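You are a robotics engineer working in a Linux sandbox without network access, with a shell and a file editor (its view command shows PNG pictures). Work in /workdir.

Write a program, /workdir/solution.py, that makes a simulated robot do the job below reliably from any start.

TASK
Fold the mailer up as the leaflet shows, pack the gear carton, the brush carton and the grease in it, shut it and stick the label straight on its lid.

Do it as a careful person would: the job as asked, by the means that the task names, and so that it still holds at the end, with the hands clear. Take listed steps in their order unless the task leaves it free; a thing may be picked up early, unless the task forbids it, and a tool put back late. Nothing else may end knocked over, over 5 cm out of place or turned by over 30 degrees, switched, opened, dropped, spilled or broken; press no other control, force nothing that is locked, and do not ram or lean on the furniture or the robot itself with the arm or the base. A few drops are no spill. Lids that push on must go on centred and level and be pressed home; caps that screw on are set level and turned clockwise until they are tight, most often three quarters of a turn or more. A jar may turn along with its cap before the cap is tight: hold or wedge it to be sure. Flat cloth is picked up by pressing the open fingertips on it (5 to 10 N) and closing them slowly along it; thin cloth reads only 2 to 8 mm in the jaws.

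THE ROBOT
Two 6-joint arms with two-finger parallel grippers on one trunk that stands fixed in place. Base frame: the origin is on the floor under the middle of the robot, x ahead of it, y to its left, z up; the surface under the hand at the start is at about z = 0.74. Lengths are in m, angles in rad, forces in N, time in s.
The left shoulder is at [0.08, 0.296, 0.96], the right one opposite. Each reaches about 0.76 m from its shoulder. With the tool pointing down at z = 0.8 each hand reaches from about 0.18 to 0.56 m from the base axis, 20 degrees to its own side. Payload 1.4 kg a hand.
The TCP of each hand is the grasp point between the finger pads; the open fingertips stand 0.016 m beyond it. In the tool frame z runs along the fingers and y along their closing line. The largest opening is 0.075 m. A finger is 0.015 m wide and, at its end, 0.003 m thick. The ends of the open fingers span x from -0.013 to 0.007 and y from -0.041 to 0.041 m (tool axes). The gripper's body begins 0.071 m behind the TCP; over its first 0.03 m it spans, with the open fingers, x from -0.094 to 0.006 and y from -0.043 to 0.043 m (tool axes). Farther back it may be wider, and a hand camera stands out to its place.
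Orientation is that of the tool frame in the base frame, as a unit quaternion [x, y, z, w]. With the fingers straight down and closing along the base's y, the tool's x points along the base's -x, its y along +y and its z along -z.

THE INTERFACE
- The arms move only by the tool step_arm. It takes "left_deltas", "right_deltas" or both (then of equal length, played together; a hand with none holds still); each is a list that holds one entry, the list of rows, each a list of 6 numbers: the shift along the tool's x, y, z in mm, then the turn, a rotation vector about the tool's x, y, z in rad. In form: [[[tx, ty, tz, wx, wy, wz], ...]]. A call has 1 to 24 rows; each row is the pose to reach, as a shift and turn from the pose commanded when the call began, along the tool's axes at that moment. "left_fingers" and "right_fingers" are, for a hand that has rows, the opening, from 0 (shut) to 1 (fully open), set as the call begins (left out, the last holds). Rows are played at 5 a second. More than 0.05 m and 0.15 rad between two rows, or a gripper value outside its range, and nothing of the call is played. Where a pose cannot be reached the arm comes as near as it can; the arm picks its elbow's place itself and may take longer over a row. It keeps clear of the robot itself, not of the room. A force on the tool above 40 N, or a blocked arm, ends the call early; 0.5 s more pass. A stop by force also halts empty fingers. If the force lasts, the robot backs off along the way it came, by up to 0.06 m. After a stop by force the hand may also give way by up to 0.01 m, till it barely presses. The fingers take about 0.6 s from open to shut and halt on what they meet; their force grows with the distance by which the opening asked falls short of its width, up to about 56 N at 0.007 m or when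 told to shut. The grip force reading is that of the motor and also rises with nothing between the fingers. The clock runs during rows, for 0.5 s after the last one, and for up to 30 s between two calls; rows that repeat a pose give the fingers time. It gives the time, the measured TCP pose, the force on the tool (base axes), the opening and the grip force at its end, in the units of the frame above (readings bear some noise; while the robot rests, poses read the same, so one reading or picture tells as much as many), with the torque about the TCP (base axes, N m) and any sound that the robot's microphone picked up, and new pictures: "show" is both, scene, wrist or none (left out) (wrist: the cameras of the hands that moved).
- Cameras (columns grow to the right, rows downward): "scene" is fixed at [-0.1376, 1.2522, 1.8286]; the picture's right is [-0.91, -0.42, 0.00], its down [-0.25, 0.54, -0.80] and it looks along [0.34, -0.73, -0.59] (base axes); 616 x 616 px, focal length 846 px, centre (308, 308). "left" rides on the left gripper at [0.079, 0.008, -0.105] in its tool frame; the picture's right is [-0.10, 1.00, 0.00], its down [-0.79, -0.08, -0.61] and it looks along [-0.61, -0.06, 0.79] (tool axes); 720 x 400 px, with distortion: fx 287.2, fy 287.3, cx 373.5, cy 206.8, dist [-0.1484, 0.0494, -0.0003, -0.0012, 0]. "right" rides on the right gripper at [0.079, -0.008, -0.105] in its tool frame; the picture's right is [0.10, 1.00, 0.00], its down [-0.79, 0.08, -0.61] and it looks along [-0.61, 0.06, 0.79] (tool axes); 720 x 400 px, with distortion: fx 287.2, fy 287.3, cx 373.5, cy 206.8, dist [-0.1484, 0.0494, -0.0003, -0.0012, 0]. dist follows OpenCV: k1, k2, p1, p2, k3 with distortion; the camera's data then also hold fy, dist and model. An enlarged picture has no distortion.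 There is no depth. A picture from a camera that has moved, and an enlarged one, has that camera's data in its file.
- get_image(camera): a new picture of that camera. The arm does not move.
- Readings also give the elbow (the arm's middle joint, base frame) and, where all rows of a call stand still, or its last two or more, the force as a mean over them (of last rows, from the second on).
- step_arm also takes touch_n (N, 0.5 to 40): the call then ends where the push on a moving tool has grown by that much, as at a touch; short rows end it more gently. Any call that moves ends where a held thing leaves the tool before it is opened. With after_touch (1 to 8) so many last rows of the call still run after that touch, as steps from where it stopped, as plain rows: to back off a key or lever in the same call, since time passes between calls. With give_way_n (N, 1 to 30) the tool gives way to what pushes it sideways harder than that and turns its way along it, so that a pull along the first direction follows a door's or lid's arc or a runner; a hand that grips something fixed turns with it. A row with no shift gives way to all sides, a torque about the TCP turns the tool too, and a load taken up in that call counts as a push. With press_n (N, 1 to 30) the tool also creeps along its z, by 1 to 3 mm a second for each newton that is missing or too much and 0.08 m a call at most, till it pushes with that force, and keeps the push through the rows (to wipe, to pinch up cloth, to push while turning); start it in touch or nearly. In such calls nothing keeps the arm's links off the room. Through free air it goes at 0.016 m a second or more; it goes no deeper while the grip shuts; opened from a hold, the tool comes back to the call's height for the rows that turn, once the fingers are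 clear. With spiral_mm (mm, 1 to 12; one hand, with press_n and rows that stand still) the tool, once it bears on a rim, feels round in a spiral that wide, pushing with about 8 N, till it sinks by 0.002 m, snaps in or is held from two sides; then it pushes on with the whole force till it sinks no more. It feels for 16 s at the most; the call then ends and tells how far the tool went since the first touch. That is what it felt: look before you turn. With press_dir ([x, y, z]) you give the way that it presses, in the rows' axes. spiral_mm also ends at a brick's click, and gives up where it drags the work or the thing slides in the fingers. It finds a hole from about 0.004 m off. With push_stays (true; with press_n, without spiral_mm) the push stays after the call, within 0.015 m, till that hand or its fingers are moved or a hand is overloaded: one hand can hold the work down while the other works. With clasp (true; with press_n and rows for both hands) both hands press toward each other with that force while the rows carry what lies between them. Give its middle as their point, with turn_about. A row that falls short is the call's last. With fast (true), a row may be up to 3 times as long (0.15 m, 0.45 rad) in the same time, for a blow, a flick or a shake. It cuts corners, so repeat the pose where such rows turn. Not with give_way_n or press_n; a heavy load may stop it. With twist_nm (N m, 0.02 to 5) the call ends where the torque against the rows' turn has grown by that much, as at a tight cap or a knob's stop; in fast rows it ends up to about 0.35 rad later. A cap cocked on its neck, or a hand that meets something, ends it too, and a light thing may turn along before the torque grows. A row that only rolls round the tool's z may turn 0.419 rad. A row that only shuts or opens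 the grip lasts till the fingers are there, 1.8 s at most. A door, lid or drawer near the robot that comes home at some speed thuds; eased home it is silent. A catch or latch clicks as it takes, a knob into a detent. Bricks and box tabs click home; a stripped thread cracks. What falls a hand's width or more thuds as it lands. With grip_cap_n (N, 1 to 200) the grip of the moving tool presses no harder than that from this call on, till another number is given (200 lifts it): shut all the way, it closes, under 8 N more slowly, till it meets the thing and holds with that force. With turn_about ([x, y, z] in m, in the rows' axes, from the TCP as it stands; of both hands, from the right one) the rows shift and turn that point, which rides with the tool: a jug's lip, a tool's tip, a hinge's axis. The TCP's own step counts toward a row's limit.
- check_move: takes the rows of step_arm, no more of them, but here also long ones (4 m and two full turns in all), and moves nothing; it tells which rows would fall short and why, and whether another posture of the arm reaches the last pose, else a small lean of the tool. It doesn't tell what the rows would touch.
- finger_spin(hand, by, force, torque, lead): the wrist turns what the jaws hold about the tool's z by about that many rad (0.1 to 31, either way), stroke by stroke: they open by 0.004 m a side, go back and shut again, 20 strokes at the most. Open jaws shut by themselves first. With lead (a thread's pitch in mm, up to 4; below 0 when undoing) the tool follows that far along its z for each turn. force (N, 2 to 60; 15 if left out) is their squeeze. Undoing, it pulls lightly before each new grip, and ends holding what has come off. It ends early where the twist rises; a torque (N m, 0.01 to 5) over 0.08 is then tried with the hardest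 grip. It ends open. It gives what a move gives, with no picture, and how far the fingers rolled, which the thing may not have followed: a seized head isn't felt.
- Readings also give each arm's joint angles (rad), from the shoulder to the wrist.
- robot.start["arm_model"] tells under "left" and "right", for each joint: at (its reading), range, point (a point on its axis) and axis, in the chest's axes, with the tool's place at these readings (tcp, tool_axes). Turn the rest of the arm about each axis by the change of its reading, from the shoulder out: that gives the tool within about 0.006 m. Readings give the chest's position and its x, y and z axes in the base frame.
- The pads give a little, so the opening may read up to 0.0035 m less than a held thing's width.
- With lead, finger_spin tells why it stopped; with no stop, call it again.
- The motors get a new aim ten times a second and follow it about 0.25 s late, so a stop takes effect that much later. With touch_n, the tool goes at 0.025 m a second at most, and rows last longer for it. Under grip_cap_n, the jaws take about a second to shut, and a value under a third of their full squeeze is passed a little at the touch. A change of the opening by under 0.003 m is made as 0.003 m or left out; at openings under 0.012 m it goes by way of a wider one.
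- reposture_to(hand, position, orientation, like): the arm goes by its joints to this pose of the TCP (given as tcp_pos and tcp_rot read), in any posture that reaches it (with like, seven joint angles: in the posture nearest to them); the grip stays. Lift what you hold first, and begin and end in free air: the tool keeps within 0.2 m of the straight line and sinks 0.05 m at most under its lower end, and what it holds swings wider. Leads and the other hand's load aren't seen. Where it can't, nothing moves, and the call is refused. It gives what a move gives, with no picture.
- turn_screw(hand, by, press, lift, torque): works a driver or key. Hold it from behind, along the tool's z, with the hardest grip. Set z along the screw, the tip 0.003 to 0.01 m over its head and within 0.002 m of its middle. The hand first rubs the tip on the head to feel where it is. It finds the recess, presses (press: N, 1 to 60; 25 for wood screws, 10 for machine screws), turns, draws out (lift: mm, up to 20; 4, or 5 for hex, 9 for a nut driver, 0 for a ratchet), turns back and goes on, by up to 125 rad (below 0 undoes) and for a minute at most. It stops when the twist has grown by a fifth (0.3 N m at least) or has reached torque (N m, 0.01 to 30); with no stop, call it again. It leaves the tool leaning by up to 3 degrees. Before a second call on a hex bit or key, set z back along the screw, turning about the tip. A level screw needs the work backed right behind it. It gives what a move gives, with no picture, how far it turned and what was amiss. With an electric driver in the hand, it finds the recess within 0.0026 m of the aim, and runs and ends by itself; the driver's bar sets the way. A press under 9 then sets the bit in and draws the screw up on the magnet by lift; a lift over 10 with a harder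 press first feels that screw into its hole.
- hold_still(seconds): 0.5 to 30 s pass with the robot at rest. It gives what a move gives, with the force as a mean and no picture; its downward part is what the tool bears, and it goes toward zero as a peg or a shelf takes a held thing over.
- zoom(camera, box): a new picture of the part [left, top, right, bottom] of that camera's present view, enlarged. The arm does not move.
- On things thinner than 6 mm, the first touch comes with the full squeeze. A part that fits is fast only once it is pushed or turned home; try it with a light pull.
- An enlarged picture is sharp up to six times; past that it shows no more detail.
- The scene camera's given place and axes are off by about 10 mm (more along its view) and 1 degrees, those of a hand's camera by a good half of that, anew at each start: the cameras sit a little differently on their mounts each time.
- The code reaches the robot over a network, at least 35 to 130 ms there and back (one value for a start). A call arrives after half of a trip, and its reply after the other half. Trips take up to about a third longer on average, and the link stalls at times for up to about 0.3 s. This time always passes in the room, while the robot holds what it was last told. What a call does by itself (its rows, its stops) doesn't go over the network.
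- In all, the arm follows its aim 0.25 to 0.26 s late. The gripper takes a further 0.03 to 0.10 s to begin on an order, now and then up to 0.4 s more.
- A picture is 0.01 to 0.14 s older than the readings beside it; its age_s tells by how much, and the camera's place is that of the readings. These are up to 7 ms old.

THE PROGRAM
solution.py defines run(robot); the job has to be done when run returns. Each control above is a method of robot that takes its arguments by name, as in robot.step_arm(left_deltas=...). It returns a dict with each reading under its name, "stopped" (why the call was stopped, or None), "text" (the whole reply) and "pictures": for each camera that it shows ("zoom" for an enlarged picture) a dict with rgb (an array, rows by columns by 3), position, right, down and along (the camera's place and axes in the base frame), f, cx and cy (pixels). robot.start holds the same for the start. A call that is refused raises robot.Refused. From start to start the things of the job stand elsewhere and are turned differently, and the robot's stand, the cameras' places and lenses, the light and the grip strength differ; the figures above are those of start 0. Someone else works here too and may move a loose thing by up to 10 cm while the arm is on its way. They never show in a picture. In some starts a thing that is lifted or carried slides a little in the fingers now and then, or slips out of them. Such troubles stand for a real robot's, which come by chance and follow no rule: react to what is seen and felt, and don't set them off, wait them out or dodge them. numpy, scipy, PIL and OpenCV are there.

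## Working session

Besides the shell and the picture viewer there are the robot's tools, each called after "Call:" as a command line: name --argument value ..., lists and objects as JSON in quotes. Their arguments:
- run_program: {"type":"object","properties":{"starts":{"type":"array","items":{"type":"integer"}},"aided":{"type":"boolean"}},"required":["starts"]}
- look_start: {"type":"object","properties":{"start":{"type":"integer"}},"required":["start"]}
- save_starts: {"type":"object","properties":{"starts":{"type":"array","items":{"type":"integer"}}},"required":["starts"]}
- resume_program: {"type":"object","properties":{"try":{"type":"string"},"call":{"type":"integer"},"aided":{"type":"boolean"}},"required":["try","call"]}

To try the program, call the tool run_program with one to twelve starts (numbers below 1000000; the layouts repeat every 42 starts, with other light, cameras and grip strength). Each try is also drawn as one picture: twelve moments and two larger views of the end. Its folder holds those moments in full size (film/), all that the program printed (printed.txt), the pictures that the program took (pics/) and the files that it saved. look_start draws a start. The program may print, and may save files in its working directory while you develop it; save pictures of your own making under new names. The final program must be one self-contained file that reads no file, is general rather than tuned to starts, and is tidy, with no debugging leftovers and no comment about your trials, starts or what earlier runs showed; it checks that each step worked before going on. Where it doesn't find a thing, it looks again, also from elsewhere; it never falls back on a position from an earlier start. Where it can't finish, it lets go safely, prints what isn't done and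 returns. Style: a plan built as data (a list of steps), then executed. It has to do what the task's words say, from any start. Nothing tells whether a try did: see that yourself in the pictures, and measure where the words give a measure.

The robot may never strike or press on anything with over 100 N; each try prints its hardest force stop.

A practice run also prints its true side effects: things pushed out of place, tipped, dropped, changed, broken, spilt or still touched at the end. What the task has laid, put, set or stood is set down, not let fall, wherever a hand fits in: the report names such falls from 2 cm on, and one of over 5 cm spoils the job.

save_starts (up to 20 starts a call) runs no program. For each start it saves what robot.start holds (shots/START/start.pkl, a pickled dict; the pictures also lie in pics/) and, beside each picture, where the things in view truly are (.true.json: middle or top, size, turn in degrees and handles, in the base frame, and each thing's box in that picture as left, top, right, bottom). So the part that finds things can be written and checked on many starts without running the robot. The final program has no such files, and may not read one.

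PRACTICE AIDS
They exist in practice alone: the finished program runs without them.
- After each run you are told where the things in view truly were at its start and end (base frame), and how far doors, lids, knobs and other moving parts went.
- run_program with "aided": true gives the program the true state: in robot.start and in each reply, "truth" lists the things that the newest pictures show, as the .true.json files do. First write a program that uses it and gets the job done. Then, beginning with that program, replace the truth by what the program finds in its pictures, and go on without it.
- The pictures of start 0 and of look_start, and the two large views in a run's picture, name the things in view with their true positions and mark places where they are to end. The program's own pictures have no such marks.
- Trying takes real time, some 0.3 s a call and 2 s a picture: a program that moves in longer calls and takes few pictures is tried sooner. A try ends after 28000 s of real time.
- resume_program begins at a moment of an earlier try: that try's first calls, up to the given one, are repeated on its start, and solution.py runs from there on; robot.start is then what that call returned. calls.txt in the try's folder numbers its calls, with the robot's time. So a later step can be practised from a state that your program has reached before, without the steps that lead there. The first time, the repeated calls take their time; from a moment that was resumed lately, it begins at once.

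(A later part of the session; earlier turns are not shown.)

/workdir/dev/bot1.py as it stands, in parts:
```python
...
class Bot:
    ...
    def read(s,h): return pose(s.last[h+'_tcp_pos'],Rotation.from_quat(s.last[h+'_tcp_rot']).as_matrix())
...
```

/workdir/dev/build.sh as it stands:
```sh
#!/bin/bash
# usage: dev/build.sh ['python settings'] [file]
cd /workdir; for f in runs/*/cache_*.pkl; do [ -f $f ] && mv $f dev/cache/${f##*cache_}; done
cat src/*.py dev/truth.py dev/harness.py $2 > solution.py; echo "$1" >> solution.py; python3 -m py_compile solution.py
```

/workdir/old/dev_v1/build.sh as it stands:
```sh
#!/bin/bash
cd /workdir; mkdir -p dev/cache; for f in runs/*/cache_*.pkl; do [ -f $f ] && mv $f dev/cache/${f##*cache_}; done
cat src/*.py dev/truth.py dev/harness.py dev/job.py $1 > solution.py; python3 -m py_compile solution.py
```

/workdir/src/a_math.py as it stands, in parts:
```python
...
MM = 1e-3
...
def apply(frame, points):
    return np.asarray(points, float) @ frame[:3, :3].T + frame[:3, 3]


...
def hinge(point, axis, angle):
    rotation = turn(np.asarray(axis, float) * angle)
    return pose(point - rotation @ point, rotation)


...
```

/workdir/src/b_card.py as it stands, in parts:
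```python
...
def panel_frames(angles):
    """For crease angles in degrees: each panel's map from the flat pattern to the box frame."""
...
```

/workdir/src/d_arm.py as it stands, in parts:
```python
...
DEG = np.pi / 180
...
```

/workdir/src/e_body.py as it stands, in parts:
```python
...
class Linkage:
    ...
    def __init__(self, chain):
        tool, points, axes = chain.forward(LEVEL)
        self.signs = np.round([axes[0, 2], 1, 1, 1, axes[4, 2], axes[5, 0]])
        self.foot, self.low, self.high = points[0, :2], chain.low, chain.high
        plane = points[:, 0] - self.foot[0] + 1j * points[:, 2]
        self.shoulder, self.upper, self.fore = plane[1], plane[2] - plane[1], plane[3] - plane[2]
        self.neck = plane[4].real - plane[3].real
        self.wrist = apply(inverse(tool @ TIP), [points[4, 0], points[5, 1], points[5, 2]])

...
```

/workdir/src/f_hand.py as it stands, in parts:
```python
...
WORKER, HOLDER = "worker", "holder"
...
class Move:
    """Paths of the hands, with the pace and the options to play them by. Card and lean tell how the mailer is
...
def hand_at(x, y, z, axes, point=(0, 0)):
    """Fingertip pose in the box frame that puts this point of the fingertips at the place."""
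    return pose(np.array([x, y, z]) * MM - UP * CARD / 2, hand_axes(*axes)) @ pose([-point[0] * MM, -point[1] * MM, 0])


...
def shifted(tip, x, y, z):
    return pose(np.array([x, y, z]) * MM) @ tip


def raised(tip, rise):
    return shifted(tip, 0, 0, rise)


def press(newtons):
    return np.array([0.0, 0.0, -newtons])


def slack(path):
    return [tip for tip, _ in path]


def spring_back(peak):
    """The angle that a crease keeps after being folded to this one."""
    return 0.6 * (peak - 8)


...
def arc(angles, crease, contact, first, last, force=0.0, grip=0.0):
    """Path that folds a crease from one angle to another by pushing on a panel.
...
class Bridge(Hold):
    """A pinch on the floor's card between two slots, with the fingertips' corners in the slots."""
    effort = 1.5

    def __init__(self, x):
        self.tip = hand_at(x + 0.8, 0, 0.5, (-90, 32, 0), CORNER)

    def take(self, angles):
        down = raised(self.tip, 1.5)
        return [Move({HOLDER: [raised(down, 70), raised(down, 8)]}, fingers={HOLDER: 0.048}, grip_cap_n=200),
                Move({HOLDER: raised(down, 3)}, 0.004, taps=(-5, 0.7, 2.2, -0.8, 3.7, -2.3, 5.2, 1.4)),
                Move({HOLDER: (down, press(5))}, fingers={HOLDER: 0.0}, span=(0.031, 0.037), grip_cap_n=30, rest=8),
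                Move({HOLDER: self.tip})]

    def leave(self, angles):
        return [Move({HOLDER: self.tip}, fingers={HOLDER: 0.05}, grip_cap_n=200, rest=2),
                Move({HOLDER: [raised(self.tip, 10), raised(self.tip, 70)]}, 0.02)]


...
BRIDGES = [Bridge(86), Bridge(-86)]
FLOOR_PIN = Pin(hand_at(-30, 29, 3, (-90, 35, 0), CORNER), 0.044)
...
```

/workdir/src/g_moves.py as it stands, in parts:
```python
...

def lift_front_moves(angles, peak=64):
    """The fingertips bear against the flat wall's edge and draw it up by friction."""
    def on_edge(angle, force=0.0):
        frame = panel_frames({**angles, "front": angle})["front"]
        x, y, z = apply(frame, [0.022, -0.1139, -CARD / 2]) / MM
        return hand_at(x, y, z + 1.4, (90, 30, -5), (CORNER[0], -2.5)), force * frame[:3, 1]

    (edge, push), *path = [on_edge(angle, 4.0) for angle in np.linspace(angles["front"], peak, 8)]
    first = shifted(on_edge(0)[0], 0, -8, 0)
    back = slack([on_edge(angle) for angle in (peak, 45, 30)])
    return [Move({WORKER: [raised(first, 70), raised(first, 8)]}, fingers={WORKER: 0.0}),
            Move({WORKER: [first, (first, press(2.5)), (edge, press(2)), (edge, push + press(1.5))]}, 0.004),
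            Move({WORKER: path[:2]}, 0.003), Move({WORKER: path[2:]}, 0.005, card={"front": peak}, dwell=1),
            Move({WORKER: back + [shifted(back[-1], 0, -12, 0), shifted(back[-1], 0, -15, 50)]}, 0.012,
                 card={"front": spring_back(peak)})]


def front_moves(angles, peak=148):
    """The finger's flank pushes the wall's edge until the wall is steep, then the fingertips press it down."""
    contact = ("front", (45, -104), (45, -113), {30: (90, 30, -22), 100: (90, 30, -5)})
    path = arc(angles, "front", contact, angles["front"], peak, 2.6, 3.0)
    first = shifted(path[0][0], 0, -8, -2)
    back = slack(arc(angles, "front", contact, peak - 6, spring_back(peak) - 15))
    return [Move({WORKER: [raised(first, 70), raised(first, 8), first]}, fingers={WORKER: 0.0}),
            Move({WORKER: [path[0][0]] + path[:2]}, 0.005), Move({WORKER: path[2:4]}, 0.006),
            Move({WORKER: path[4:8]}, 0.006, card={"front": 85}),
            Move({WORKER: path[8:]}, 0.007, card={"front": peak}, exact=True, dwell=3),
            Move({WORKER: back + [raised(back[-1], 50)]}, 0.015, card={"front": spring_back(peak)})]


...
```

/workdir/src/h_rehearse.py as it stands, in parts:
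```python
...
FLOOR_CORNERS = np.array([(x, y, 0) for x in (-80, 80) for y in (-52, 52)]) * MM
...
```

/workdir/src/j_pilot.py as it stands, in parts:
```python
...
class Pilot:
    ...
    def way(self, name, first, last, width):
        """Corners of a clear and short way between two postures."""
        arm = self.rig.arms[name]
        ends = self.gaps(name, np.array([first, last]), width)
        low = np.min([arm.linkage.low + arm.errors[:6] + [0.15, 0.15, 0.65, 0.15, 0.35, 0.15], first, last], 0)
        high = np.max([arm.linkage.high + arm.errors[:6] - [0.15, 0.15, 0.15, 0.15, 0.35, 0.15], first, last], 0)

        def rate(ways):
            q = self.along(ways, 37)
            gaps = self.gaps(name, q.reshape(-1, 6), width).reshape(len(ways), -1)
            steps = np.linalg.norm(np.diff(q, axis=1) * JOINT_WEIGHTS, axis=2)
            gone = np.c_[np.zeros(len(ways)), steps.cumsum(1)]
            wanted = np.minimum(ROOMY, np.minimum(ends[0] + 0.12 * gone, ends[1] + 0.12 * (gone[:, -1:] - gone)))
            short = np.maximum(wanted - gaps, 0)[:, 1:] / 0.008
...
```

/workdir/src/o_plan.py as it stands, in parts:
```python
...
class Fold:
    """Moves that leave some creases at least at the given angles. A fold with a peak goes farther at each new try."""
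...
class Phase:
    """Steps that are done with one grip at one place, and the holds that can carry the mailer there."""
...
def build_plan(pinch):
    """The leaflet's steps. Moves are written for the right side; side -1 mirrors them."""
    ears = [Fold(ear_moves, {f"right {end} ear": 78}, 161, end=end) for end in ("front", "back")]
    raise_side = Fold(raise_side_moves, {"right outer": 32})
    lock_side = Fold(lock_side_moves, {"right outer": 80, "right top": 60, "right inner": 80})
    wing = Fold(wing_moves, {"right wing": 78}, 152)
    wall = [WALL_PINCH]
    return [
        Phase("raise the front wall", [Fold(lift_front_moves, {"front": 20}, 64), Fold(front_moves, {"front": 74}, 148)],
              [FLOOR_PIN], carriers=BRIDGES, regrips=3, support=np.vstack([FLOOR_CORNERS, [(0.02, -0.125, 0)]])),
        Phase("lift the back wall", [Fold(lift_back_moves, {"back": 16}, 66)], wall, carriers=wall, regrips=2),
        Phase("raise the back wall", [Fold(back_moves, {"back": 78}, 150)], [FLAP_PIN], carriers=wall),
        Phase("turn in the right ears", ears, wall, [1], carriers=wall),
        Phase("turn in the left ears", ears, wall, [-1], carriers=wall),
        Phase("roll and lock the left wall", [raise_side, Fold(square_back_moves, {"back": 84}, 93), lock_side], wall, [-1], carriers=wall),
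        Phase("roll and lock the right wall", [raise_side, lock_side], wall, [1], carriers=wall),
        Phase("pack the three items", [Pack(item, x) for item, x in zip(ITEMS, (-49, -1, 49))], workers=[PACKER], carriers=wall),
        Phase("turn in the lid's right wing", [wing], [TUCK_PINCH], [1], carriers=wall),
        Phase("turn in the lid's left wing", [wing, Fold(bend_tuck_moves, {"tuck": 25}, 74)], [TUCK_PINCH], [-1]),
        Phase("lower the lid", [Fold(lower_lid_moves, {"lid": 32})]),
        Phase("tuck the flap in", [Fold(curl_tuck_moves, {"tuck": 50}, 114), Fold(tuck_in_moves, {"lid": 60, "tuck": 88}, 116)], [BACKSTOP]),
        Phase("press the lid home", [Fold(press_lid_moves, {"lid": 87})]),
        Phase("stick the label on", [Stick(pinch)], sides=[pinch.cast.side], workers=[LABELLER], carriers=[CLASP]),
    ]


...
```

```bash
cd /workdir; python3 - <<'EOF'
import re
def sub(path,a,b):
    s=open(path).read(); assert s.count(a)==1,(path,a,s.count(a)); open(path,'w').write(s.replace(a,b))
sub('src/e_body.py',"self.foot, self.low, self.high = points[0, :2], chain.low, chain.high\n","self.foot, self.low, self.high = points[0, :2], chain.low.copy(), chain.high\n        self.low[2] = LEAST_ELBOW\n")
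sub('src/j_pilot.py',"[0.15, 0.15, 0.65, 0.15, 0.35, 0.15]","[0.15, 0.15, 0.15, 0.15, 0.35, 0.15]")
s=open('src/g_moves.py').read()
a=s.index('def lift_front_moves'); b=s.index('def front_moves')
s=s[:a]+'''def lift_front_moves(angles, peak=66):
    """The holder lifts its end of the blank so that a finger gets under the wall's edge and keeps that up."""
    def under(angle, force=0.0):
        frame = panel_frames({**angles, "front": angle})["front"]
        _, y, z = apply(frame, [0, -0.1139, 0]) / MM
        return hand_at(68, y + 2, z - 13, (90, 30, -18)), force * (frame[:3, 1] + angle / 150 * frame[:3, 2])

    grip, lifted = BRIDGES[0].tip, raised(BRIDGES[0].tip, 24)
    away = shifted(under(20)[0], 0, -22, 0)
    back = slack([under(angle) for angle in np.linspace(peak, 25, 4)])
    return [Move({WORKER: [raised(away, 70), raised(away, 15)]}, fingers={WORKER: 0.0}),
            Move({HOLDER: lifted}, 0.005, lean=hinge(np.array([-0.2, 0, 0]), [0, 1, 0], -5 * DEG), span=Bridge.span),
            Move({WORKER: [away, under(20)[0], under(20, 1.5)]}, 0.005),
            Move({HOLDER: [grip, (grip, press(6))], WORKER: [under(22, 2.5), under(24, 2.5)]}, 0.004,
                 card={"front": 24}, lean=np.eye(4)),
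            Move({WORKER: [under(angle, 2.5) for angle in np.linspace(30, peak, 5)]}, 0.005, card={"front": peak}, dwell=1),
            Move({WORKER: back + [shifted(back[-1], 0, -12, 0), shifted(back[-1], 0, -15, 50)]}, 0.012,
                 card={"front": spring_back(peak)})]


'''+s[b:]
open('src/g_moves.py','w').write(s)
sub('src/f_hand.py',"    effort = 1.5\n","    effort, span = 1.5, (0.031, 0.037)\n")
sub('src/f_hand.py',"span=(0.031, 0.037), grip_cap_n=30","span=self.span, grip_cap_n=30")
sub('src/o_plan.py','''        Phase("raise the front wall", [Fold(lift_front_moves, {"front": 20}, 64), Fold(front_moves, {"front": 74}, 148)],
              [FLOOR_PIN], carriers=BRIDGES, regrips=3, support=np.vstack([FLOOR_CORNERS, [(0.02, -0.125, 0)]])),
''','''        Phase("lift the front wall", [Fold(lift_front_moves, {"front": 24}, 66)], BRIDGES[:1], carriers=BRIDGES, regrips=3),
        Phase("raise the front wall", [Fold(front_moves, {"front": 74}, 148)], [FLOOR_PIN], carriers=BRIDGES),
''')
EOF
grep -n "LEVEL =" src/e_body.py; cat src/i_route.py
```

```text
6:LEVEL = np.array([0, 0, np.pi / 2, 0, np.pi / 2, 0])


# ---------------------------------------------------------------- where on the bench each phase is done
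# The hands reach each fold only with the mailer at certain places, so it is carried about between the phases.

Grip = namedtuple("Grip", "cast hold")
Leg = namedtuple("Leg", "grip boxes rehearsal")
Stop = namedtuple("Stop", "legs grip box rehearsal")
SET_ASIDE_COST = 3.0


def after(angles, moves):
    """The crease angles that these moves leave."""
    for move in moves:
        angles = {**angles, **move.card}
    return angles


def rehearse(grip, steps, angles, support=FLOOR_CORNERS):
    """A rehearsal of taking a hold, doing these steps and letting go."""
    seen = grip.cast.angles(angles)
    moves = grip.hold.take(seen) if grip.hold else []
    for step in steps:
        moves += step.moves(after(seen, moves), grip.hold)
    moves += grip.hold.leave(after(seen, moves)) if grip.hold else []
    return Rehearsal(grip.cast.moves(moves), angles, support)


class Router:
    """Finds the cheapest way through the phases on a grid of places round the box's present one."""
    STRIDE = np.array([0.02, 0.02, 7.5 * DEG])

    def __init__(self, room, phases):
        self.room, self.phases, angles = room, phases, room.angles
        here = np.r_[room.box[:2, 3], heading(room.box)]
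        low = np.minimum(np.ceil(([0.24, -0.2] - here[:2]) / 0.02), 0).astype(int)
        high = np.maximum(np.floor(([0.58, 0.26] - here[:2]) / 0.02), 0).astype(int)
        cells = np.moveaxis(np.mgrid[low[0]:high[0] + 1, low[1]:high[1] + 1, :48], 0, -1)
        self.boxes, self.start = flat_poses(here + cells * self.STRIDE), (-low[0], -low[1], 0)
        self.layers, self.rehearsals, packed = [], [], set()
        for phase in phases:
            items = {name: item for name, item in room.items.items() if name not in packed}
            ways = {grip: rehearse(grip, phase.steps_left(grip, angles), angles, phase.support) for grip in phase.grips}
            carries = {grip: rehearse(grip, [], angles, FLOOR_CORNERS / 2) for grip in phase.carriers}
            self.rehearsals.append((ways, carries))
            self.layers.append([{grip: self.margins(rehearsal, items, phase.packs, angles) for grip, rehearsal in ways.items()},
                                {grip: self.margins(rehearsal, items, (), angles) for grip, rehearsal in carries.items()}])
            angles, packed = next(iter(ways.values())).end, packed | set(phase.packs)

    def margins(self, rehearsal, items, packs, angles):
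        """Maps of the margin to the room, and to each loose item."""
        boxes = self.boxes.reshape(-1, 4, 4)
        maps = {None: rehearsal.margins(self.room, boxes)}
        alive = maps[None] > 0
        for name, item in items.items():
            maps[name] = np.ones(len(boxes))
            if alive.any():
                maps[name][alive] = rehearsal.footprint_margins(item, boxes[alive])
                if name in packs:
                    picking = packing_margins(self.room, name, item.frame[None], boxes[alive], angles)[0]
                    maps[name][alive] = np.minimum(maps[name][alive], picking)
        return {name: values.reshape(self.boxes.shape[:3]) for name, values in maps.items()}

    @staticmethod
    def spread(value, toll):
        """From each cell, the least cost of carrying the box on to any cell and paying the value there."""
        cost = np.where(np.isfinite(toll), value + toll, np.inf)
        while True:
            less = np.minimum(cost, minimum_filter(cost, 3, mode=("nearest", "nearest", "wrap")) + toll)
            if (less == cost).all():
                return cost
            cost = less

    def descend(self, cost, final, cell):
        cells = [cell]
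        while cost[cells[-1]] < final[cells[-1]]:
            near = cells[-1] + np.mgrid[-1:2, -1:2, -1:2].reshape(3, -1).T
            near[:, 2] %= cost.shape[2]
            near = near[((near >= 0) & (near < cost.shape)).all(1)]
            cells.append(tuple(near[cost[tuple(near.T)].argmin()]))
        return cells

    def solve(self, aside):
        """Cost and stops of the best way, with these items out of it."""
        def cost_of(maps):
            return penalty(np.min([values for name, values in maps.items() if name not in aside], 0))

        value, trail = np.zeros(self.boxes.shape[:3]), []
        for phase, (ways, carries) in reversed(list(zip(self.phases, self.layers))):
            doing = {grip: 4 * cost_of(maps) for grip, maps in ways.items()}
            values, rounds = [value + np.min(list(doing.values()), 0)], []
            tolls = {grip: 0.02 + 0.3 * cost_of(maps) for grip, maps in carries.items()}
            for _ in range(phase.regrips if tolls else 0):
                costs = {grip: self.spread(values[-1], toll) for grip, toll in tolls.items()}
                totals = {grip: cost + 3 * tolls[grip] + (0.2 if grip in ways else grip.hold.effort) for grip, cost in costs.items()}
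                rounds.append((costs, totals))
                values.append(np.min([values[-1], *totals.values()], 0))
            trail.append((doing, values, rounds, tolls))
            value = values[-1]
        cell, stops = self.start, []
        if not np.isfinite(value[cell]):
            return np.inf, None
        for (doing, values, rounds, tolls), (ways, carries) in zip(reversed(trail), self.rehearsals):
            legs = []
            for before, (costs, totals) in reversed(list(zip(values, rounds))):
                grip = min(totals, key=lambda grip: totals[grip][cell])
                if totals[grip][cell] < before[cell]:
                    cells = self.descend(costs[grip], before + tolls[grip], cell)
                    legs.append(Leg(grip, np.array([self.boxes[cell] for cell in cells]), carries[grip]))
                    cell = cells[-1]
            grip = min(doing, key=lambda grip: doing[grip][cell])
            stops.append(Stop(legs, grip, self.boxes[cell], ways[grip]))
        return value[self.start], stops

    def best(self):
        """The stops, None if there is no way, and the items that have to be set aside for them."""
        names = tuple(self.room.items)
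        least, stops = self.solve(names)
        best = (least + SET_ASIDE_COST * len(names), stops, names)
        for count in range(len(names)):
            for aside in combinations(names, count):
                if least + SET_ASIDE_COST * count < best[0] - 0.5:
                    cost, stops = self.solve(aside)
                    best = min(best, (cost + SET_ASIDE_COST * count, stops, aside), key=lambda way: way[0])
        return best[1:]
```

```bash
cd /workdir; sed -i 's/^LEVEL = np.array(\[0, 0, np.pi \/ 2, 0, np.pi \/ 2, 0\])$/&\nLEAST_ELBOW = 0.55/' src/e_body.py; grep -n LEAST_ELBOW src/*.py; dev/build.sh "CACHE=True; SETBACKS=[2]; REAL_LIMIT=1500; STOP_AT='turn in the right ears'"
```

```text
src/e_body.py:7:LEAST_ELBOW = 0.55
src/e_body.py:60:        self.low[2] = LEAST_ELBOW
```

Call:
run_program --starts '[1,2,4]' --aided true

```text
start 1: the program ran to its end; ended at 193 s after 80 calls; force stops 0; side effects: none; picture: runs/065_start1/film.png
truly, at the start (base frame, m): mailer middle [0.366, -0.053, 0.741], turned -121.0 degrees; gear carton middle [0.502, 0.267, 0.75], turned 29.0 degrees; mailer inside top [0.37, -0.055, 0.743], turned -121.0 degrees; brush carton middle [0.294, 0.13, 0.749], turned -148.0 degrees; grease middle [0.346, 0.217, 0.75], turned -118.0 degrees; label middle [0.562, -0.386, 0.815], turned -77.0 degrees; mailer left front ear middle [0.353, 0.089, 0.741], turned to -0.0 degrees (shut 90.0, open 0.0); mailer left inner wall middle [0.462, 0.108, 0.741], turned to 0.0 degrees (shut 90.0, open 0.0); mailer left wall top middle [0.445, 0.08, 0.741], turned to 0.0 degrees (shut 90.0, open 0.0); mailer left outer wall middle [0.429, 0.053, 0.741], turned to -0.0 degrees (shut 90.0, open 0.0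); mailer right outer wall middle [0.304, -0.158, 0.741], turned to -0.0 degrees (shut 90.0, open 0.0); mailer right front ear middle [0.235, -0.108, 0.741], turned to -0.0 degrees (shut 90.0, open 0.0); mailer right wall top middle [0.287, -0.186, 0.741], turned to 0.0 degrees (shut 90.0, open 0.0); mailer front wall middle [0.293, -0.009, 0.741], turned to 0.0 degrees (shut 90.0, open 0.0); mailer right back ear middle [0.38, -0.194, 0.741], turned to 0.0 degrees (shut 90.0, open 0.0); mailer right inner wall middle [0.271, -0.213, 0.741], turned to 0.0 degrees (shut 90.0, open 0.0)
truly, at the end (base frame, m): mailer middle [0.348, -0.101, 0.742], turned -137.0 degrees; gear carton middle [0.502, 0.267, 0.75], turned 29.0 degrees; mailer inside top [0.351, -0.104, 0.743], turned -137.0 degrees; brush carton middle [0.294, 0.13, 0.749], turned -148.0 degrees; grease middle [0.346, 0.217, 0.75], turned -118.0 degrees; label middle [0.562, -0.386, 0.815], turned -77.0 degrees; mailer left outer wall middle [0.438, -0.018, 0.742], turned to -0.1 degrees (shut 90.0, open 0.0); mailer left front ear middle [0.376, 0.039, 0.742], turned to 0.6 degrees (shut 90.0, open 0.0); mailer left wall top middle [0.462, 0.004, 0.742], turned to 0.1 degrees (shut 90.0, open 0.0); mailer left back ear middle [0.49, -0.085, 0.742], turned to 0.8 degrees (shut 90.0, open 0.0); mailer front wall middle [0.291, -0.038, 0.742], turned to 0.2 degrees (shut 90.0, open 0.0); mailer left inner wall middle [0.486, 0.026, 0.742], turned to 0.1 degrees (shut 90.0, open 0.0); mailer back wall middle [0.406, -0.164, 0.742], turned to -0.2 degrees (shut 90.0, open 0.0); mailer left lid wing middle [0.54, -0.156, 0.742], turned to 0.9 degrees (shut 90.0, open 0.0); mailer lid middle [0.463, -0.225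, 0.742], turned to -0.1 degrees (shut 90.0, open 0.0); mailer right front ear middle [0.207, -0.117, 0.741], turned to -0.0 degrees (shut 90.0, open 0.0)
truly, parts that move: mailer left front ear turns from 90 (shut) to 0 (open) degrees: -0 at the start, -0 to 0.7 on the way, 0.6 at the end; mailer left inner wall turns from 90 (shut) to 0 (open) degrees: 0 at the start, 0 to 0.2 on the way, 0.1 at the end; mailer left wall top turns from 90 (shut) to 0 (open) degrees: 0 at the start, 0 to 0.3 on the way, 0.1 at the end; mailer left outer wall turns from 90 (shut) to 0 (open) degrees: -0 at the start, -0.1 to 0.9 on the way, -0.1 at the end; mailer right outer wall turns from 90 (shut) to 0 (open) degrees: -0 at the start, -0 to -0 on the way, 0 at the end; mailer right front ear turns from 90 (shut) to 0 (open) degrees: -0 at the start, -0 to -0 on the way, -0 at the end; mailer right wall top turns from 90 (shut) to 0 (open) degrees: 0 at the start, 0 to 0 on the way, -0 at the end; mailer front wall turns from 90 (shut) to 0 (open) degrees: 0 at the start, -0.3 to 8.5 on the way, 0.2 at the end
Setback at 'lift the front wall': the card doesn't stay as it should
Setback at 'lift the front wall': the right hand has no proper grip

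start 2: the program ran to its end; ended at 249 s after 92 calls; force stops 0; side effects: sp box is still touched; picture: runs/065_start2/film.png
truly, at the start (base frame, m): mailer middle [0.354, -0.139, 0.741], turned -124.0 degrees; gear carton middle [0.276, 0.179, 0.75], turned -32.0 degrees; mailer inside top [0.357, -0.141, 0.743], turned -124.0 degrees; brush carton middle [0.432, 0.213, 0.749], turned -96.0 degrees; grease middle [0.376, 0.137, 0.75], turned 58.0 degrees; label middle [0.272, -0.469, 0.815], turned -101.0 degrees; mailer right outer wall middle [0.285, -0.24, 0.741], turned to -0.0 degrees (shut 90.0, open 0.0); mailer right back ear middle [0.36, -0.281, 0.741], turned to 0.0 degrees (shut 90.0, open 0.0); mailer right wall top middle [0.267, -0.267, 0.741], turned to 0.0 degrees (shut 90.0, open 0.0); mailer left front ear middle [0.348, 0.004, 0.741], turned to -0.0 degrees (shut 90.0, open 0.0); mailer back wall middle [0.425, -0.186, 0.741], turned to -0.0 degrees (shut 90.0, open 0.0); mailer right inner wall middle [0.25, -0.294, 0.741], turned to 0.0 degrees (shut 90.0, open 0.0); mailer right front ear middle [0.22, -0.187, 0.741], turned to -0.0 degrees (shut 90.0, open 0.0); mailer front wall middle [0.283, -0.091, 0.741], turned to 0.0 degrees (shut 90.0, open 0.0); mailer right lid wing middle [0.438, -0.319, 0.741], turned to 0.0 degrees (shut 90.0, open 0.0); mailer lid middle [0.494, -0.233, 0.741], turned to -0.0 degrees (shut 90.0, open 0.0)
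truly, at the end (base frame, m): mailer middle [0.359, -0.165, 0.741], turned -126.0 degrees; gear carton middle [0.276, 0.179, 0.75], turned -32.0 degrees; mailer inside top [0.362, -0.168, 0.743], turned -126.0 degrees; brush carton middle [0.432, 0.213, 0.749], turned -96.0 degrees; grease middle [0.376, 0.137, 0.75], turned 58.0 degrees; label middle [0.272, -0.469, 0.815], turned -101.0 degrees; mailer left outer wall middle [0.432, -0.067, 0.742], turned to 0.4 degrees (shut 90.0, open 0.0); mailer left wall top middle [0.451, -0.04, 0.742], turned to 0.2 degrees (shut 90.0, open 0.0); mailer left front ear middle [0.359, -0.023, 0.742], turned to 0.4 degrees (shut 90.0, open 0.0); mailer left back ear middle [0.495, -0.123, 0.742], turned to 1.1 degrees (shut 90.0, open 0.0); mailer left inner wall middle [0.47, -0.015, 0.742], turned to 0.2 degrees (shut 90.0, open 0.0); mailer front wall middle [0.29, -0.115, 0.742], turned to 0.4 degrees (shut 90.0, open 0.0); mailer back wall middle [0.428, -0.216, 0.742], turned to -0.0 degrees (shut 90.0, open 0.0); mailer left lid wing middle [0.557, -0.183, 0.742], turned to 1.2 degrees (shut 90.0, open 0.0); mailer lid middle [0.495, -0.266, 0.742], turned to 0.0 degrees (shut 90.0, open 0.0); mailer right front ear middle [0.223, -0.208, 0.742], turned to 0.3 degrees (shut 90.0, open 0.0)
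truly, parts that move: mailer right outer wall turns from 90 (shut) to 0 (open) degrees: -0 at the start, -0 to 0.7 on the way, 0.7 at the end; mailer right back ear turns from 90 (shut) to 0 (open) degrees: 0 at the start, 0 to 0.2 on the way, 0.2 at the end; mailer right wall top turns from 90 (shut) to 0 (open) degrees: 0 at the start, 0 to 0 on the way, -0 at the end; mailer left front ear turns from 90 (shut) to 0 (open) degrees: -0 at the start, -0 to 0.4 on the way, 0.4 at the end; mailer back wall turns from 90 (shut) to 0 (open) degrees: -0 at the start, -0.1 to 0.3 on the way, -0 at the end; mailer right inner wall turns from 90 (shut) to 0 (open) degrees: 0 at the start, 0 to 0 on the way, -0 at the end; mailer right front ear turns from 90 (shut) to 0 (open) degrees: -0 at the start, -0 to 0.4 on the way, 0.3 at the end; mailer front wall turns from 90 (shut) to 0 (open) degrees: 0 at the start, -0.9 to 9 on the way, 0.4 at the end
Setback at 'lift the front wall': the card doesn't stay as it should
Setback at 'lift the front wall': a hand fell short of its path

start 4: the program ran to its end; ended at 208 s after 89 calls; force stops 0; side effects: none; picture: runs/065_start4/film.png
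truly, at the start (base frame, m): mailer middle [0.416, 0.016, 0.741], turned -72.0 degrees; gear carton middle [0.557, 0.276, 0.75], turned 141.0 degrees; mailer inside top [0.42, 0.017, 0.743], turned -72.0 degrees; brush carton middle [0.581, 0.367, 0.749], turned -48.0 degrees; grease middle [0.452, 0.273, 0.75], turned 166.0 degrees; label middle [0.575, -0.308, 0.815], turned -72.0 degrees; mailer front wall middle [0.335, -0.011, 0.741], turned to 0.0 degrees (shut 90.0, open 0.0); mailer right front ear middle [0.372, -0.12, 0.741], turned to -0.0 degrees (shut 90.0, open 0.0); mailer left front ear middle [0.301, 0.099, 0.741], turned to -0.0 degrees (shut 90.0, open 0.0); mailer right outer wall middle [0.455, -0.101, 0.741], turned to -0.0 degrees (shut 90.0, open 0.0); mailer right wall top middle [0.465, -0.132, 0.741], turned to 0.0 degrees (shut 90.0, open 0.0); mailer left outer wall middle [0.378, 0.132, 0.741], turned to -0.0 degrees (shut 90.0, open 0.0); mailer right inner wall middle [0.475, -0.162, 0.741], turned to 0.0 degrees (shut 90.0, open 0.0); mailer left wall top middle [0.368, 0.163, 0.741], turned to 0.0 degrees (shut 90.0, open 0.0); mailer back wall middle [0.498, 0.042, 0.741], turned to -0.0 degrees (shut 90.0, open 0.0); mailer right back ear middle [0.532, -0.067, 0.741], turned to 0.0 degrees (shut 90.0, open 0.0)
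truly, at the end (base frame, m): mailer middle [0.433, 0.021, 0.742], turned -69.0 degrees; gear carton middle [0.557, 0.276, 0.75], turned 141.0 degrees; mailer inside top [0.437, 0.023, 0.743], turned -69.0 degrees; brush carton middle [0.581, 0.367, 0.749], turned -48.0 degrees; grease middle [0.452, 0.273, 0.75], turned 166.0 degrees; label middle [0.575, -0.308, 0.815], turned -72.0 degrees; mailer right outer wall middle [0.476, -0.093, 0.742], turned to 0.0 degrees (shut 90.0, open 0.0); mailer right front ear middle [0.394, -0.116, 0.742], turned to 0.1 degrees (shut 90.0, open 0.0); mailer right wall top middle [0.487, -0.124, 0.742], turned to 0.0 degrees (shut 90.0, open 0.0); mailer front wall middle [0.353, -0.008, 0.742], turned to 0.5 degrees (shut 90.0, open 0.0); mailer right back ear middle [0.552, -0.057, 0.742], turned to 0.7 degrees (shut 90.0, open 0.0); mailer right inner wall middle [0.498, -0.153, 0.742], turned to 0.0 degrees (shut 90.0, open 0.0); mailer back wall middle [0.513, 0.051, 0.741], turned to 0.0 degrees (shut 90.0, open 0.0); mailer right lid wing middle [0.629, -0.016, 0.742], turned to 0.9 degrees (shut 90.0, open 0.0); mailer left front ear middle [0.314, 0.099, 0.742], turned to 0.0 degrees (shut 90.0, open 0.0); mailer lid middle [0.592, 0.081, 0.742], turned to 0.1 degrees (shut 90.0, open 0.0)
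truly, parts that move: mailer front wall turns from 90 (shut) to 0 (open) degrees: 0 at the start, -1.1 to 7.6 on the way, 0.5 at the end; mailer right front ear turns from 90 (shut) to 0 (open) degrees: -0 at the start, -0 to 0.2 on the way, 0.1 at the end; mailer left front ear turns from 90 (shut) to 0 (open) degrees: -0 at the start, -0 to 0.1 on the way, 0 at the end; mailer right outer wall turns from 90 (shut) to 0 (open) degrees: -0 at the start, -0 to 0.9 on the way, 0 at the end; mailer right wall top turns from 90 (shut) to 0 (open) degrees: 0 at the start, 0 to 0.1 on the way, 0 at the end; mailer left outer wall turns from 90 (shut) to 0 (open) degrees: -0 at the start, -0 to 0.4 on the way, 0.2 at the end; mailer right inner wall turns from 90 (shut) to 0 (open) degrees: 0 at the start, 0 to 0 on the way, 0 at the end; mailer left wall top turns from 90 (shut) to 0 (open) degrees: 0 at the start, 0 to 0 on the way, 0 at the end
Setback at 'lift the front wall': the card doesn't stay as it should
Setback at 'lift the front wall': the left hand has no proper grip
```

```bash
cd /workdir; for s in 1 2 4; do echo == $s; sed -n '/do lift_front/,$p' runs/065_start$s/log.txt | grep -v "^        " | cut -c1-120 | head -$((s==1?70:50)); done
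```

```text
== 1
  do lift_front_moves  L-1 Bridge try 0 20
     . 22 L [-69 -131 22] m[1 0 -1] F[0 0 -1] w0.0  box[0.0 0.0 0.0]
     . 23 R [-93 1 24] m[-1 -1 4] F[1 0 2] w34.0  box[-0.5 0.0 -0.4]
     . 24 L [-69 -109 5] m[1 1 1] F[0 1 0] w0.0  box[0.1 4.0 -1.0] tilt 1
     . 25 R [-94 7 3] m[-1 -6 1] F[0 -1 -5] w34.0 front=6 box[-0.9 5.2 -1.5]
     . 25 L [-71 -108 6] m[3 1 4] F[0 1 2] w0.0  box[-0.9 5.2 -1.5]
     . 26 L [-71 -68 40] m[3 -10 -1] F[0 -0 0] w0.0 front=1 box[-0.9 5.2 -1.5]
     . 28 L [-68 -121 61] m[0 -0 1] F[-0 0 -0] w0.0  box[-1.1 4.9 -1.8]
   measure [30, 31, 32] [352 -100 -47] moved[-1.1 4.9 -1.8] front=1
  do lift_front_moves  L-1 Bridge try 1 32
     . 34 L [-67 -130 22] m[-1 -0 -1] F[-0 -0 0] w0.0  box[0.0 0.0 0.0]
     . 35 R [-93 -7 25] m[-0 -0 2] F[0 -0 1] w34.0  box[0.2 -4.1 1.1]
     . 36 L [-69 -112 3] m[1 4 4] F[0 2 1] w0.0  box[0.8 2.4 0.2] tilt 1
     . 37 R [-92 1 3] m[-1 -8 1] F[0 -1 -6] w34.0 front=8 box[1.0 1.5 -0.6]
     . 37 L [-72 -113 3] m[4 6 7] F[0 2 3] w0.0  box[1.0 1.5 -0.6]
     . 38 L [-72 -65 40] m[4 -8 1] F[0 -0 1] w0.0 front=0 box[1.0 1.5 -0.6]
     . 40 L [-68 -122 61] m[0 -0 1] F[-0 -0 0] w0.0  box[0.8 1.4 -0.5]
   measure [42, 43, 44] [353 -101 -48] moved[0.8 1.5 -0.4] front=0
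  do lift_front_moves  L-1 Bridge try 2 44
     . 46 L [-68 -130 22] m[-0 -0 0] F[0 -0 0] w0.0  box[0.0 0.0 0.0]
     . 47 R [-94 -6 25] m[-0 -3 2] F[0 -0 1] w34.0  box[-1.3 -3.1 1.1]
     . 48 L [-69 -113 3] m[1 4 3] F[0 2 1] w0.0  box[-0.5 2.8 0.8] tilt 1
     . 49 R [-93 -1 3] m[-1 -8 1] F[0 -1 -5] w34.0 front=8 box[-0.0 0.8 0.2]
     . 49 L [-71 -115 3] m[3 8 7] F[1 2 2] w0.0  box[-0.0 0.8 0.2]
     . 50 L [-71 -61 42] m[3 -8 1] F[0 -1 1] w0.0 front=0 box[-0.0 0.8 0.2]
     . 52 L [-68 -122 61] m[0 0 -0] F[0 0 -1] w0.0  box[-0.0 0.8 0.2]
   measure [55, 56, 57] [353 -102 -48] moved[-0.0 0.8 0.2] front=0
!!!! Setback at 'lift the front wall': the card doesn't stay as it should
  let go 57
   measure [63, 64] [352 -102 -47] moved[0.8 -0.6 0.2] front=0 back=-0 lid=0 tuck=-0 rfe=-0 rbe=0 ro=0 rt=-0 ri=-0 rw=0 
  take L-1 Bridge 64
   measure [66, 67] [352 -102 -48] moved[0.1 0.1 -0.1] 
     . 68 R [-91 0 13] m[-0 -0 1] F[-0 -0 -0] w47.9  box[0.0 0.0 -0.0]
     . 69 R [-91 -0 8] m[-1 0 -0] F[-0 -0 -1] w47.9  box[0.0 0.0 -0.0]
   felt [0.5 0.5 0.0] 72
     . 73 R [-92 -1 2] m[-0 1 3] F[1 -0 -4] w34.0  box[1.3 0.3 0.1]
     . 74 R [-92 -1 2] m[0 1 1] F[0 0 1] w34.0  box[1.0 0.3 0.1]
  do lift_front_moves  L-1 Bridge try 0 74
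     . 77 L [-67 -130 22] m[-1 -1 -0] F[-0 -0 0] w0.0  box[0.9 0.3 0.1]
   !! 78 stopped in row 6 (right hand): the held thing left the tool; the commanded pose is now the
     . 80 R [-89 -0 26] m[-2 0 2] F[0 -0 1] w0.0  box[1.4 0.4 -0.1]
!!!! Setback at 'lift the front wall': the right hand has no proper grip
## end call 80 t 193 pics 19 cpu 37 real 264
== 2
  do lift_front_moves  L-1 Bridge try 0 21
     . 24 L [-67 -131 21] m[-1 0 1] F[-1 -0 1] w0.0  box[0.0 0.0 0.0]
     . 25 R [-94 1 24] m[-1 1 3] F[1 0 2] w34.2  box[-0.8 0.7 -0.1] tilt 1
     . 26 L [-68 -109 5] m[0 1 2] F[-0 2 0] w0.0  box[0.1 4.0 -0.6]
     . 27 R [-95 7 3] m[0 -4 1] F[0 -0 -5] w34.2 front=6 box[-1.8 5.3 -1.1]
     . 27 L [-71 -108 5] m[3 1 6] F[-1 1 3] w0.0  box[-1.8 5.3 -1.1]
     . 28 L [-71 -68 41] m[3 -10 -1] F[-0 0 -0] w0.0 front=1 box[-1.8 5.3 -1.1]
     . 30 L [-67 -123 60] m[-1 2 1] F[-0 -0 1] w0.0  box[-1.7 5.3 -1.0]
   measure [32, 33, 34] [356 -160 -35] moved[-1.8 5.3 -1.1] front=1
  do lift_front_moves  L-1 Bridge try 1 34
     . 36 L [-67 -131 23] m[-1 0 -1] F[0 1 -1] w0.0  box[0.0 0.0 0.0]
     . 37 R [-92 -5 26] m[-1 1 1] F[0 -0 1] w34.2  box[1.3 -3.2 1.0] tilt 1
     . 38 L [-67 -113 3] m[-1 5 3] F[-1 2 1] w0.0 front=-1 box[1.4 1.2 0.5] tilt 1
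     . 39 R [-94 2 3] m[1 -7 1] F[1 -1 -5] w33.9 front=7 box[0.0 2.0 -0.4]
     . 39 L [-71 -113 4] m[3 6 7] F[-0 2 1] w0.0  box[0.0 2.0 -0.4]
     . 40 L [-71 -64 42] m[3 -9 -0] F[-0 -0 0] w0.0 front=0 box[0.0 2.0 -0.4]
     . 42 L [-67 -122 62] m[-1 0 -0] F[0 0 -0] w0.0  box[-0.0 1.9 -0.5]
   measure [44, 45, 46] [358 -161 -35] moved[-0.0 1.9 -0.5] front=0
  do lift_front_moves  L-1 Bridge try 2 46
     . 48 L [-68 -131 23] m[-0 1 -1] F[1 1 -1] w0.0  box[0.0 0.1 0.1]
     . 49 R [-92 -8 28] m[-1 1 -0] F[-1 0 -1] w33.9  box[0.9 -5.7 1.8] tilt 1
     . 50 L [-68 -116 4] m[0 7 2] F[0 2 -1] w0.0  box[1.5 -0.5 0.6]
     . 51 R [-93 -0 3] m[-0 -7 1] F[0 -1 -5] w33.9 front=9 box[0.6 0.4 -0.2]
     . 51 L [-71 -114 3] m[3 7 8] F[-1 2 2] w0.0  box[0.6 0.4 -0.2]
     . 52 L [-71 -61 40] m[3 -7 2] F[-1 -0 1] w0.0 front=0 box[0.6 0.4 -0.2]
     . 54 L [-68 -122 59] m[-0 0 3] F[-1 -1 2] w0.0  box[0.8 0.3 -0.3]
   measure [57, 58, 59] [358 -162 -35] moved[0.6 0.4 -0.2] front=0
!!!! Setback at 'lift the front wall': the card doesn't stay as it should
  let go 59
   measure [66, 67] [357 -162 -35] moved[0.8 -0.6 0.1] front=0 back=-0 lid=0 tuck=0 rfe=0 rbe=0 ro=0 rt=-0 ri=-0 rw=0 lf
  take L-1 Bridge 67
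   measure [70, 71] [357 -162 -35] moved[-0.0 -0.0 0.0] 
     . 75 R [-90 -1 13] m[-2 1 0] F[0 -0 0] w47.7  box[0.0 0.0 0.0]
     . 76 R [-90 -1 6] m[-2 1 2] F[1 -0 2] w47.7  box[0.0 0.0 0.0]
   felt [0.4 0.6 0.0] 79
     . 80 R [-92 0 3] m[-0 -0 2] F[1 -0 -3] w33.9  box[1.3 -0.8 0.0]
     . 81 R [-92 -0 3] m[0 0 0] F[0 -0 1] w33.9  box[1.3 -0.8 0.0]
  do lift_front_moves  L-1 Bridge try 0 81
     . 84 L [-66 -132 21] m[-2 1 1] F[-1 -0 1] w0.0  box[1.1 -1.0 -0.2]
     . 85 R [-91 -1 27] m[-1 1 0] F[-1 -0 -0] w33.9  box[1.8 -1.2 -0.4]
     . 86 L [-68 -112 5] m[0 3 2] F[-0 2 -0] w0.0  box[2.4 1.2 -0.7] tilt 1
     . 87 R [-93 5 3] m[1 -5 1] F[1 -1 -5] w33.9 front=6 box[0.8 3.4 -1.0]
     . 87 L [-71 -110 5] m[3 3 6] F[-0 2 1] w0.0  box[0.8 3.4 -1.0]
     . 88 L [-70 -68 42] m[2 -10 -2] F[-0 -0 -0] w0.0 front=0 box[0.8 3.4 -1.0]
     . 90 L [-69 -122 61] m[1 0 -0] F[0 1 -1] w0.0  box[0.7 3.4 -0.9]
   >> 92 left hand out of reach, approached as far as the arm can: row 16 (row 16: the arm would meet the other arm; sho
!!!! Setback at 'lift the front wall': a hand fell short of its path
## end call 92 t 249 pics 19 cpu 40 real 323
== 4
  do lift_front_moves  R+1 Bridge try 0 14
     . 17 R [68 -131 21] m[0 1 1] F[0 -0 1] w0.0  box[-0.6 0.6 0.1]
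     . 18 L [91 -1 24] m[1 1 4] F[-0 0 1] w34.0  box[-1.6 -0.1 0.1] tilt 1
     . 19 R [69 -111 5] m[-1 3 2] F[-0 2 -0] w0.0  box[-1.2 1.9 0.1] tilt 1
     . 20 L [93 5 4] m[-1 -5 -0] F[0 -0 -6] w34.0  box[0.3 5.2 1.1]
     . 20 R [69 -95 15] m[-1 -12 -4] F[0 1 0] w0.0  box[0.3 5.2 1.1]
     . 21 R [71 -68 42] m[-3 -10 -2] F[-0 0 -0] w0.0  box[0.3 5.2 1.1]
     . 23 R [68 -122 61] m[-0 1 1] F[-0 -0 0] w0.0  box[0.2 5.4 0.9]
   measure [25, 26, 27] [424 17 19] moved[0.2 5.4 0.9] front=1
  do lift_front_moves  R+1 Bridge try 1 27
     . 29 R [67 -132 23] m[1 2 -1] F[-1 1 -1] w0.0  box[0.3 -0.2 -0.0]
     . 30 L [90 -8 24] m[1 2 4] F[-1 0 1] w34.0  box[-1.9 -5.5 -0.8] tilt 1
     . 31 R [69 -114 3] m[-1 6 3] F[-0 2 0] w0.0  box[-2.5 0.1 -0.3] tilt 1
     . 32 L [90 -0 4] m[1 -6 -0] F[0 -1 -6] w34.0 front=8 box[-2.3 0.6 0.3]
     . 32 R [71 -113 5] m[-3 6 6] F[1 2 2] w0.0  box[-2.3 0.6 0.3]
     . 33 R [70 -65 42] m[-2 -8 -1] F[0 -0 0] w0.0 front=0 box[-2.3 0.6 0.3]
     . 35 R [68 -122 62] m[-0 0 -1] F[-1 0 -1] w0.0  box[-2.3 0.6 0.3]
   measure [38, 39, 40] [423 19 19] moved[-2.3 0.6 0.3] front=0
  do lift_front_moves  R+1 Bridge try 2 40
     . 43 R [68 -132 22] m[0 2 -1] F[-0 1 -1] w0.0  box[-0.1 -0.3 0.1]
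     . 44 L [93 -9 25] m[1 1 3] F[-0 0 1] w34.0  box[0.5 -5.8 -1.0] tilt 1
     . 45 R [69 -115 4] m[-1 7 2] F[-0 3 -1] w0.0  box[-0.6 -0.9 -0.6]
     . 46 L [93 0 3] m[1 -8 0] F[0 -1 -6] w34.0 front=7 box[0.7 1.9 -0.0]
     . 46 R [72 -113 5] m[-4 6 5] F[0 2 2] w0.0  box[0.7 1.9 -0.0]
     . 47 R [71 -63 43] m[-3 -6 -0] F[-0 0 -0] w0.0 front=0 box[0.7 1.9 -0.0]
     . 49 R [67 -121 61] m[1 -0 -0] F[0 -0 0] w0.0  box[0.6 1.9 0.0]
   measure [51, 52, 53] [425 19 19] moved[0.7 1.9 -0.0] front=0
!!!! Setback at 'lift the front wall': the card doesn't stay as it should
  let go 53
   measure [60, 61] [424 19 19] moved[-0.7 -0.8 -0.6] front=0 back=-0 lid=0 tuck=-0 rfe=0 rbe=1 ro=1 rt=0 ri=0 rw=1 lfe=
  take R+1 Bridge 61
   measure [64, 65] [425 19 19] moved[0.1 0.1 0.3] 
     . 66 L [92 -0 14] m[0 0 -1] F[0 -0 -0] w47.7  box[0.0 0.0 -0.0]
     . 67 L [91 -1 9] m[1 1 -0] F[0 -0 -0] w47.7  box[0.0 0.0 -0.0]
   felt [0.2 -0.7 0.0] 70
     . 71 L [90 0 4] m[2 -0 1] F[-0 -0 -5] w34.0  box[-1.5 0.9 -0.2]
     . 72 L [90 -0 3] m[1 0 0] F[0 -0 -0] w34.0  box[-1.5 0.9 -0.2]
  do lift_front_moves  R+1 Bridge try 0 72
     . 74 R [69 -132 21] m[-1 2 1] F[0 -0 0] w0.0  box[-1.2 0.8 -0.3]
     . 75 L [90 -1 22] m[2 1 6] F[-0 -0 1] w34.0  box[-2.3 -0.9 0.3] tilt 3
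     . 76 R [69 -111 5] m[-1 3 1] F[-0 2 -1] w0.0  box[-2.2 1.5 0.8] tilt 3
   !! 77 stopped in row 4 (left hand): the held thing left the tool; the commanded pose is now the 
     . 79 L [93 -0 6] m[-1 0 -2] F[-0 -0 -6] w0.0  box[0.7 10.4 1.9]
     . 79 R [67 -87 19] m[1 -20 -9] F[1 -0 1] w0.0  box[0.7 10.4 1.9]
     . 80 R [70 -68 41] m[-2 -10 -2] F[0 -1 1] w0.0  box[0.7 10.4 1.9]
     . 82 R [69 -121 61] m[-1 -1 -0] F[-0 -0 0] w0.0  box[0.8 10.3 1.9]
   measure [84, 85, 86] [435 21 21] moved[0.8 10.3 1.9] front=0
  do lift_front_moves  R+1 Bridge try 1 86
     . 88 R [68 -130 23] m[-0 -0 -1] F[-0 0 -1] w0.0  box[-0.0 0.0 -0.0]
     . 89 L [91 -13 28] m[-0 -1 -0] F[0 0 -0] w0.0  box[-0.3 0.2 -0.3]
```

```bash
cd /workdir; python3 - <<'EOF'
s=open('src/g_moves.py').read()
a=s.index('def lift_front_moves'); b=s.index('def front_moves')
s=s[:a]+'''def lift_front_moves(angles, peak=88):
    """The holder lifts its end of the blank so that a finger gets under the wall's edge and wedges that up."""
    contact = ("front", (62, -104), (62, -113), {35: (90, 25, -40), 90: (90, 30, -15)})
    path = arc(angles, "front", contact, 28, peak, 1.3, 1.2)
    back = slack(arc(angles, "front", contact, peak - 6, spring_back(peak) - 15))
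    grip, lean = BRIDGES[0].tip, hinge(np.array([-0.215, 0, 0]), [0, 1, 0], -5.7 * DEG)
    under, brace = shifted(path[0][0], 0, -7, 0), path[0][1] * [0, -1, 0]
    away = shifted(under, 0, -22, 0)
    return [Move({WORKER: [raised(away, 70), raised(away, 15)]}, fingers={WORKER: 0.0}),
            Move({HOLDER: lean @ grip}, 0.005, lean=lean, span=Bridge.span),
            Move({WORKER: [away, under]}, 0.006),
            Move({HOLDER: [(grip, brace), (grip, brace + press(6))], WORKER: path[0]}, 0.004, card={"front": 28}, lean=np.eye(4)),
            Move({WORKER: path[1:]}, 0.006, card={"front": peak}, dwell=1),
            Move({WORKER: back + [shifted(back[-1], 0, -15, 50)]}, 0.012, card={"front": spring_back(peak)})]


'''+s[b:]
open('src/g_moves.py','w').write(s)
EOF
sed -i 's/Fold(lift_front_moves, {"front": 24}, 66)/Fold(lift_front_moves, {"front": 28}, 88)/' src/o_plan.py
dev/build.sh "CACHE=True; SETBACKS=[1]; REAL_LIMIT=1500; STOP_AT='turn in the right ears'"
```

```text
(no output)
```

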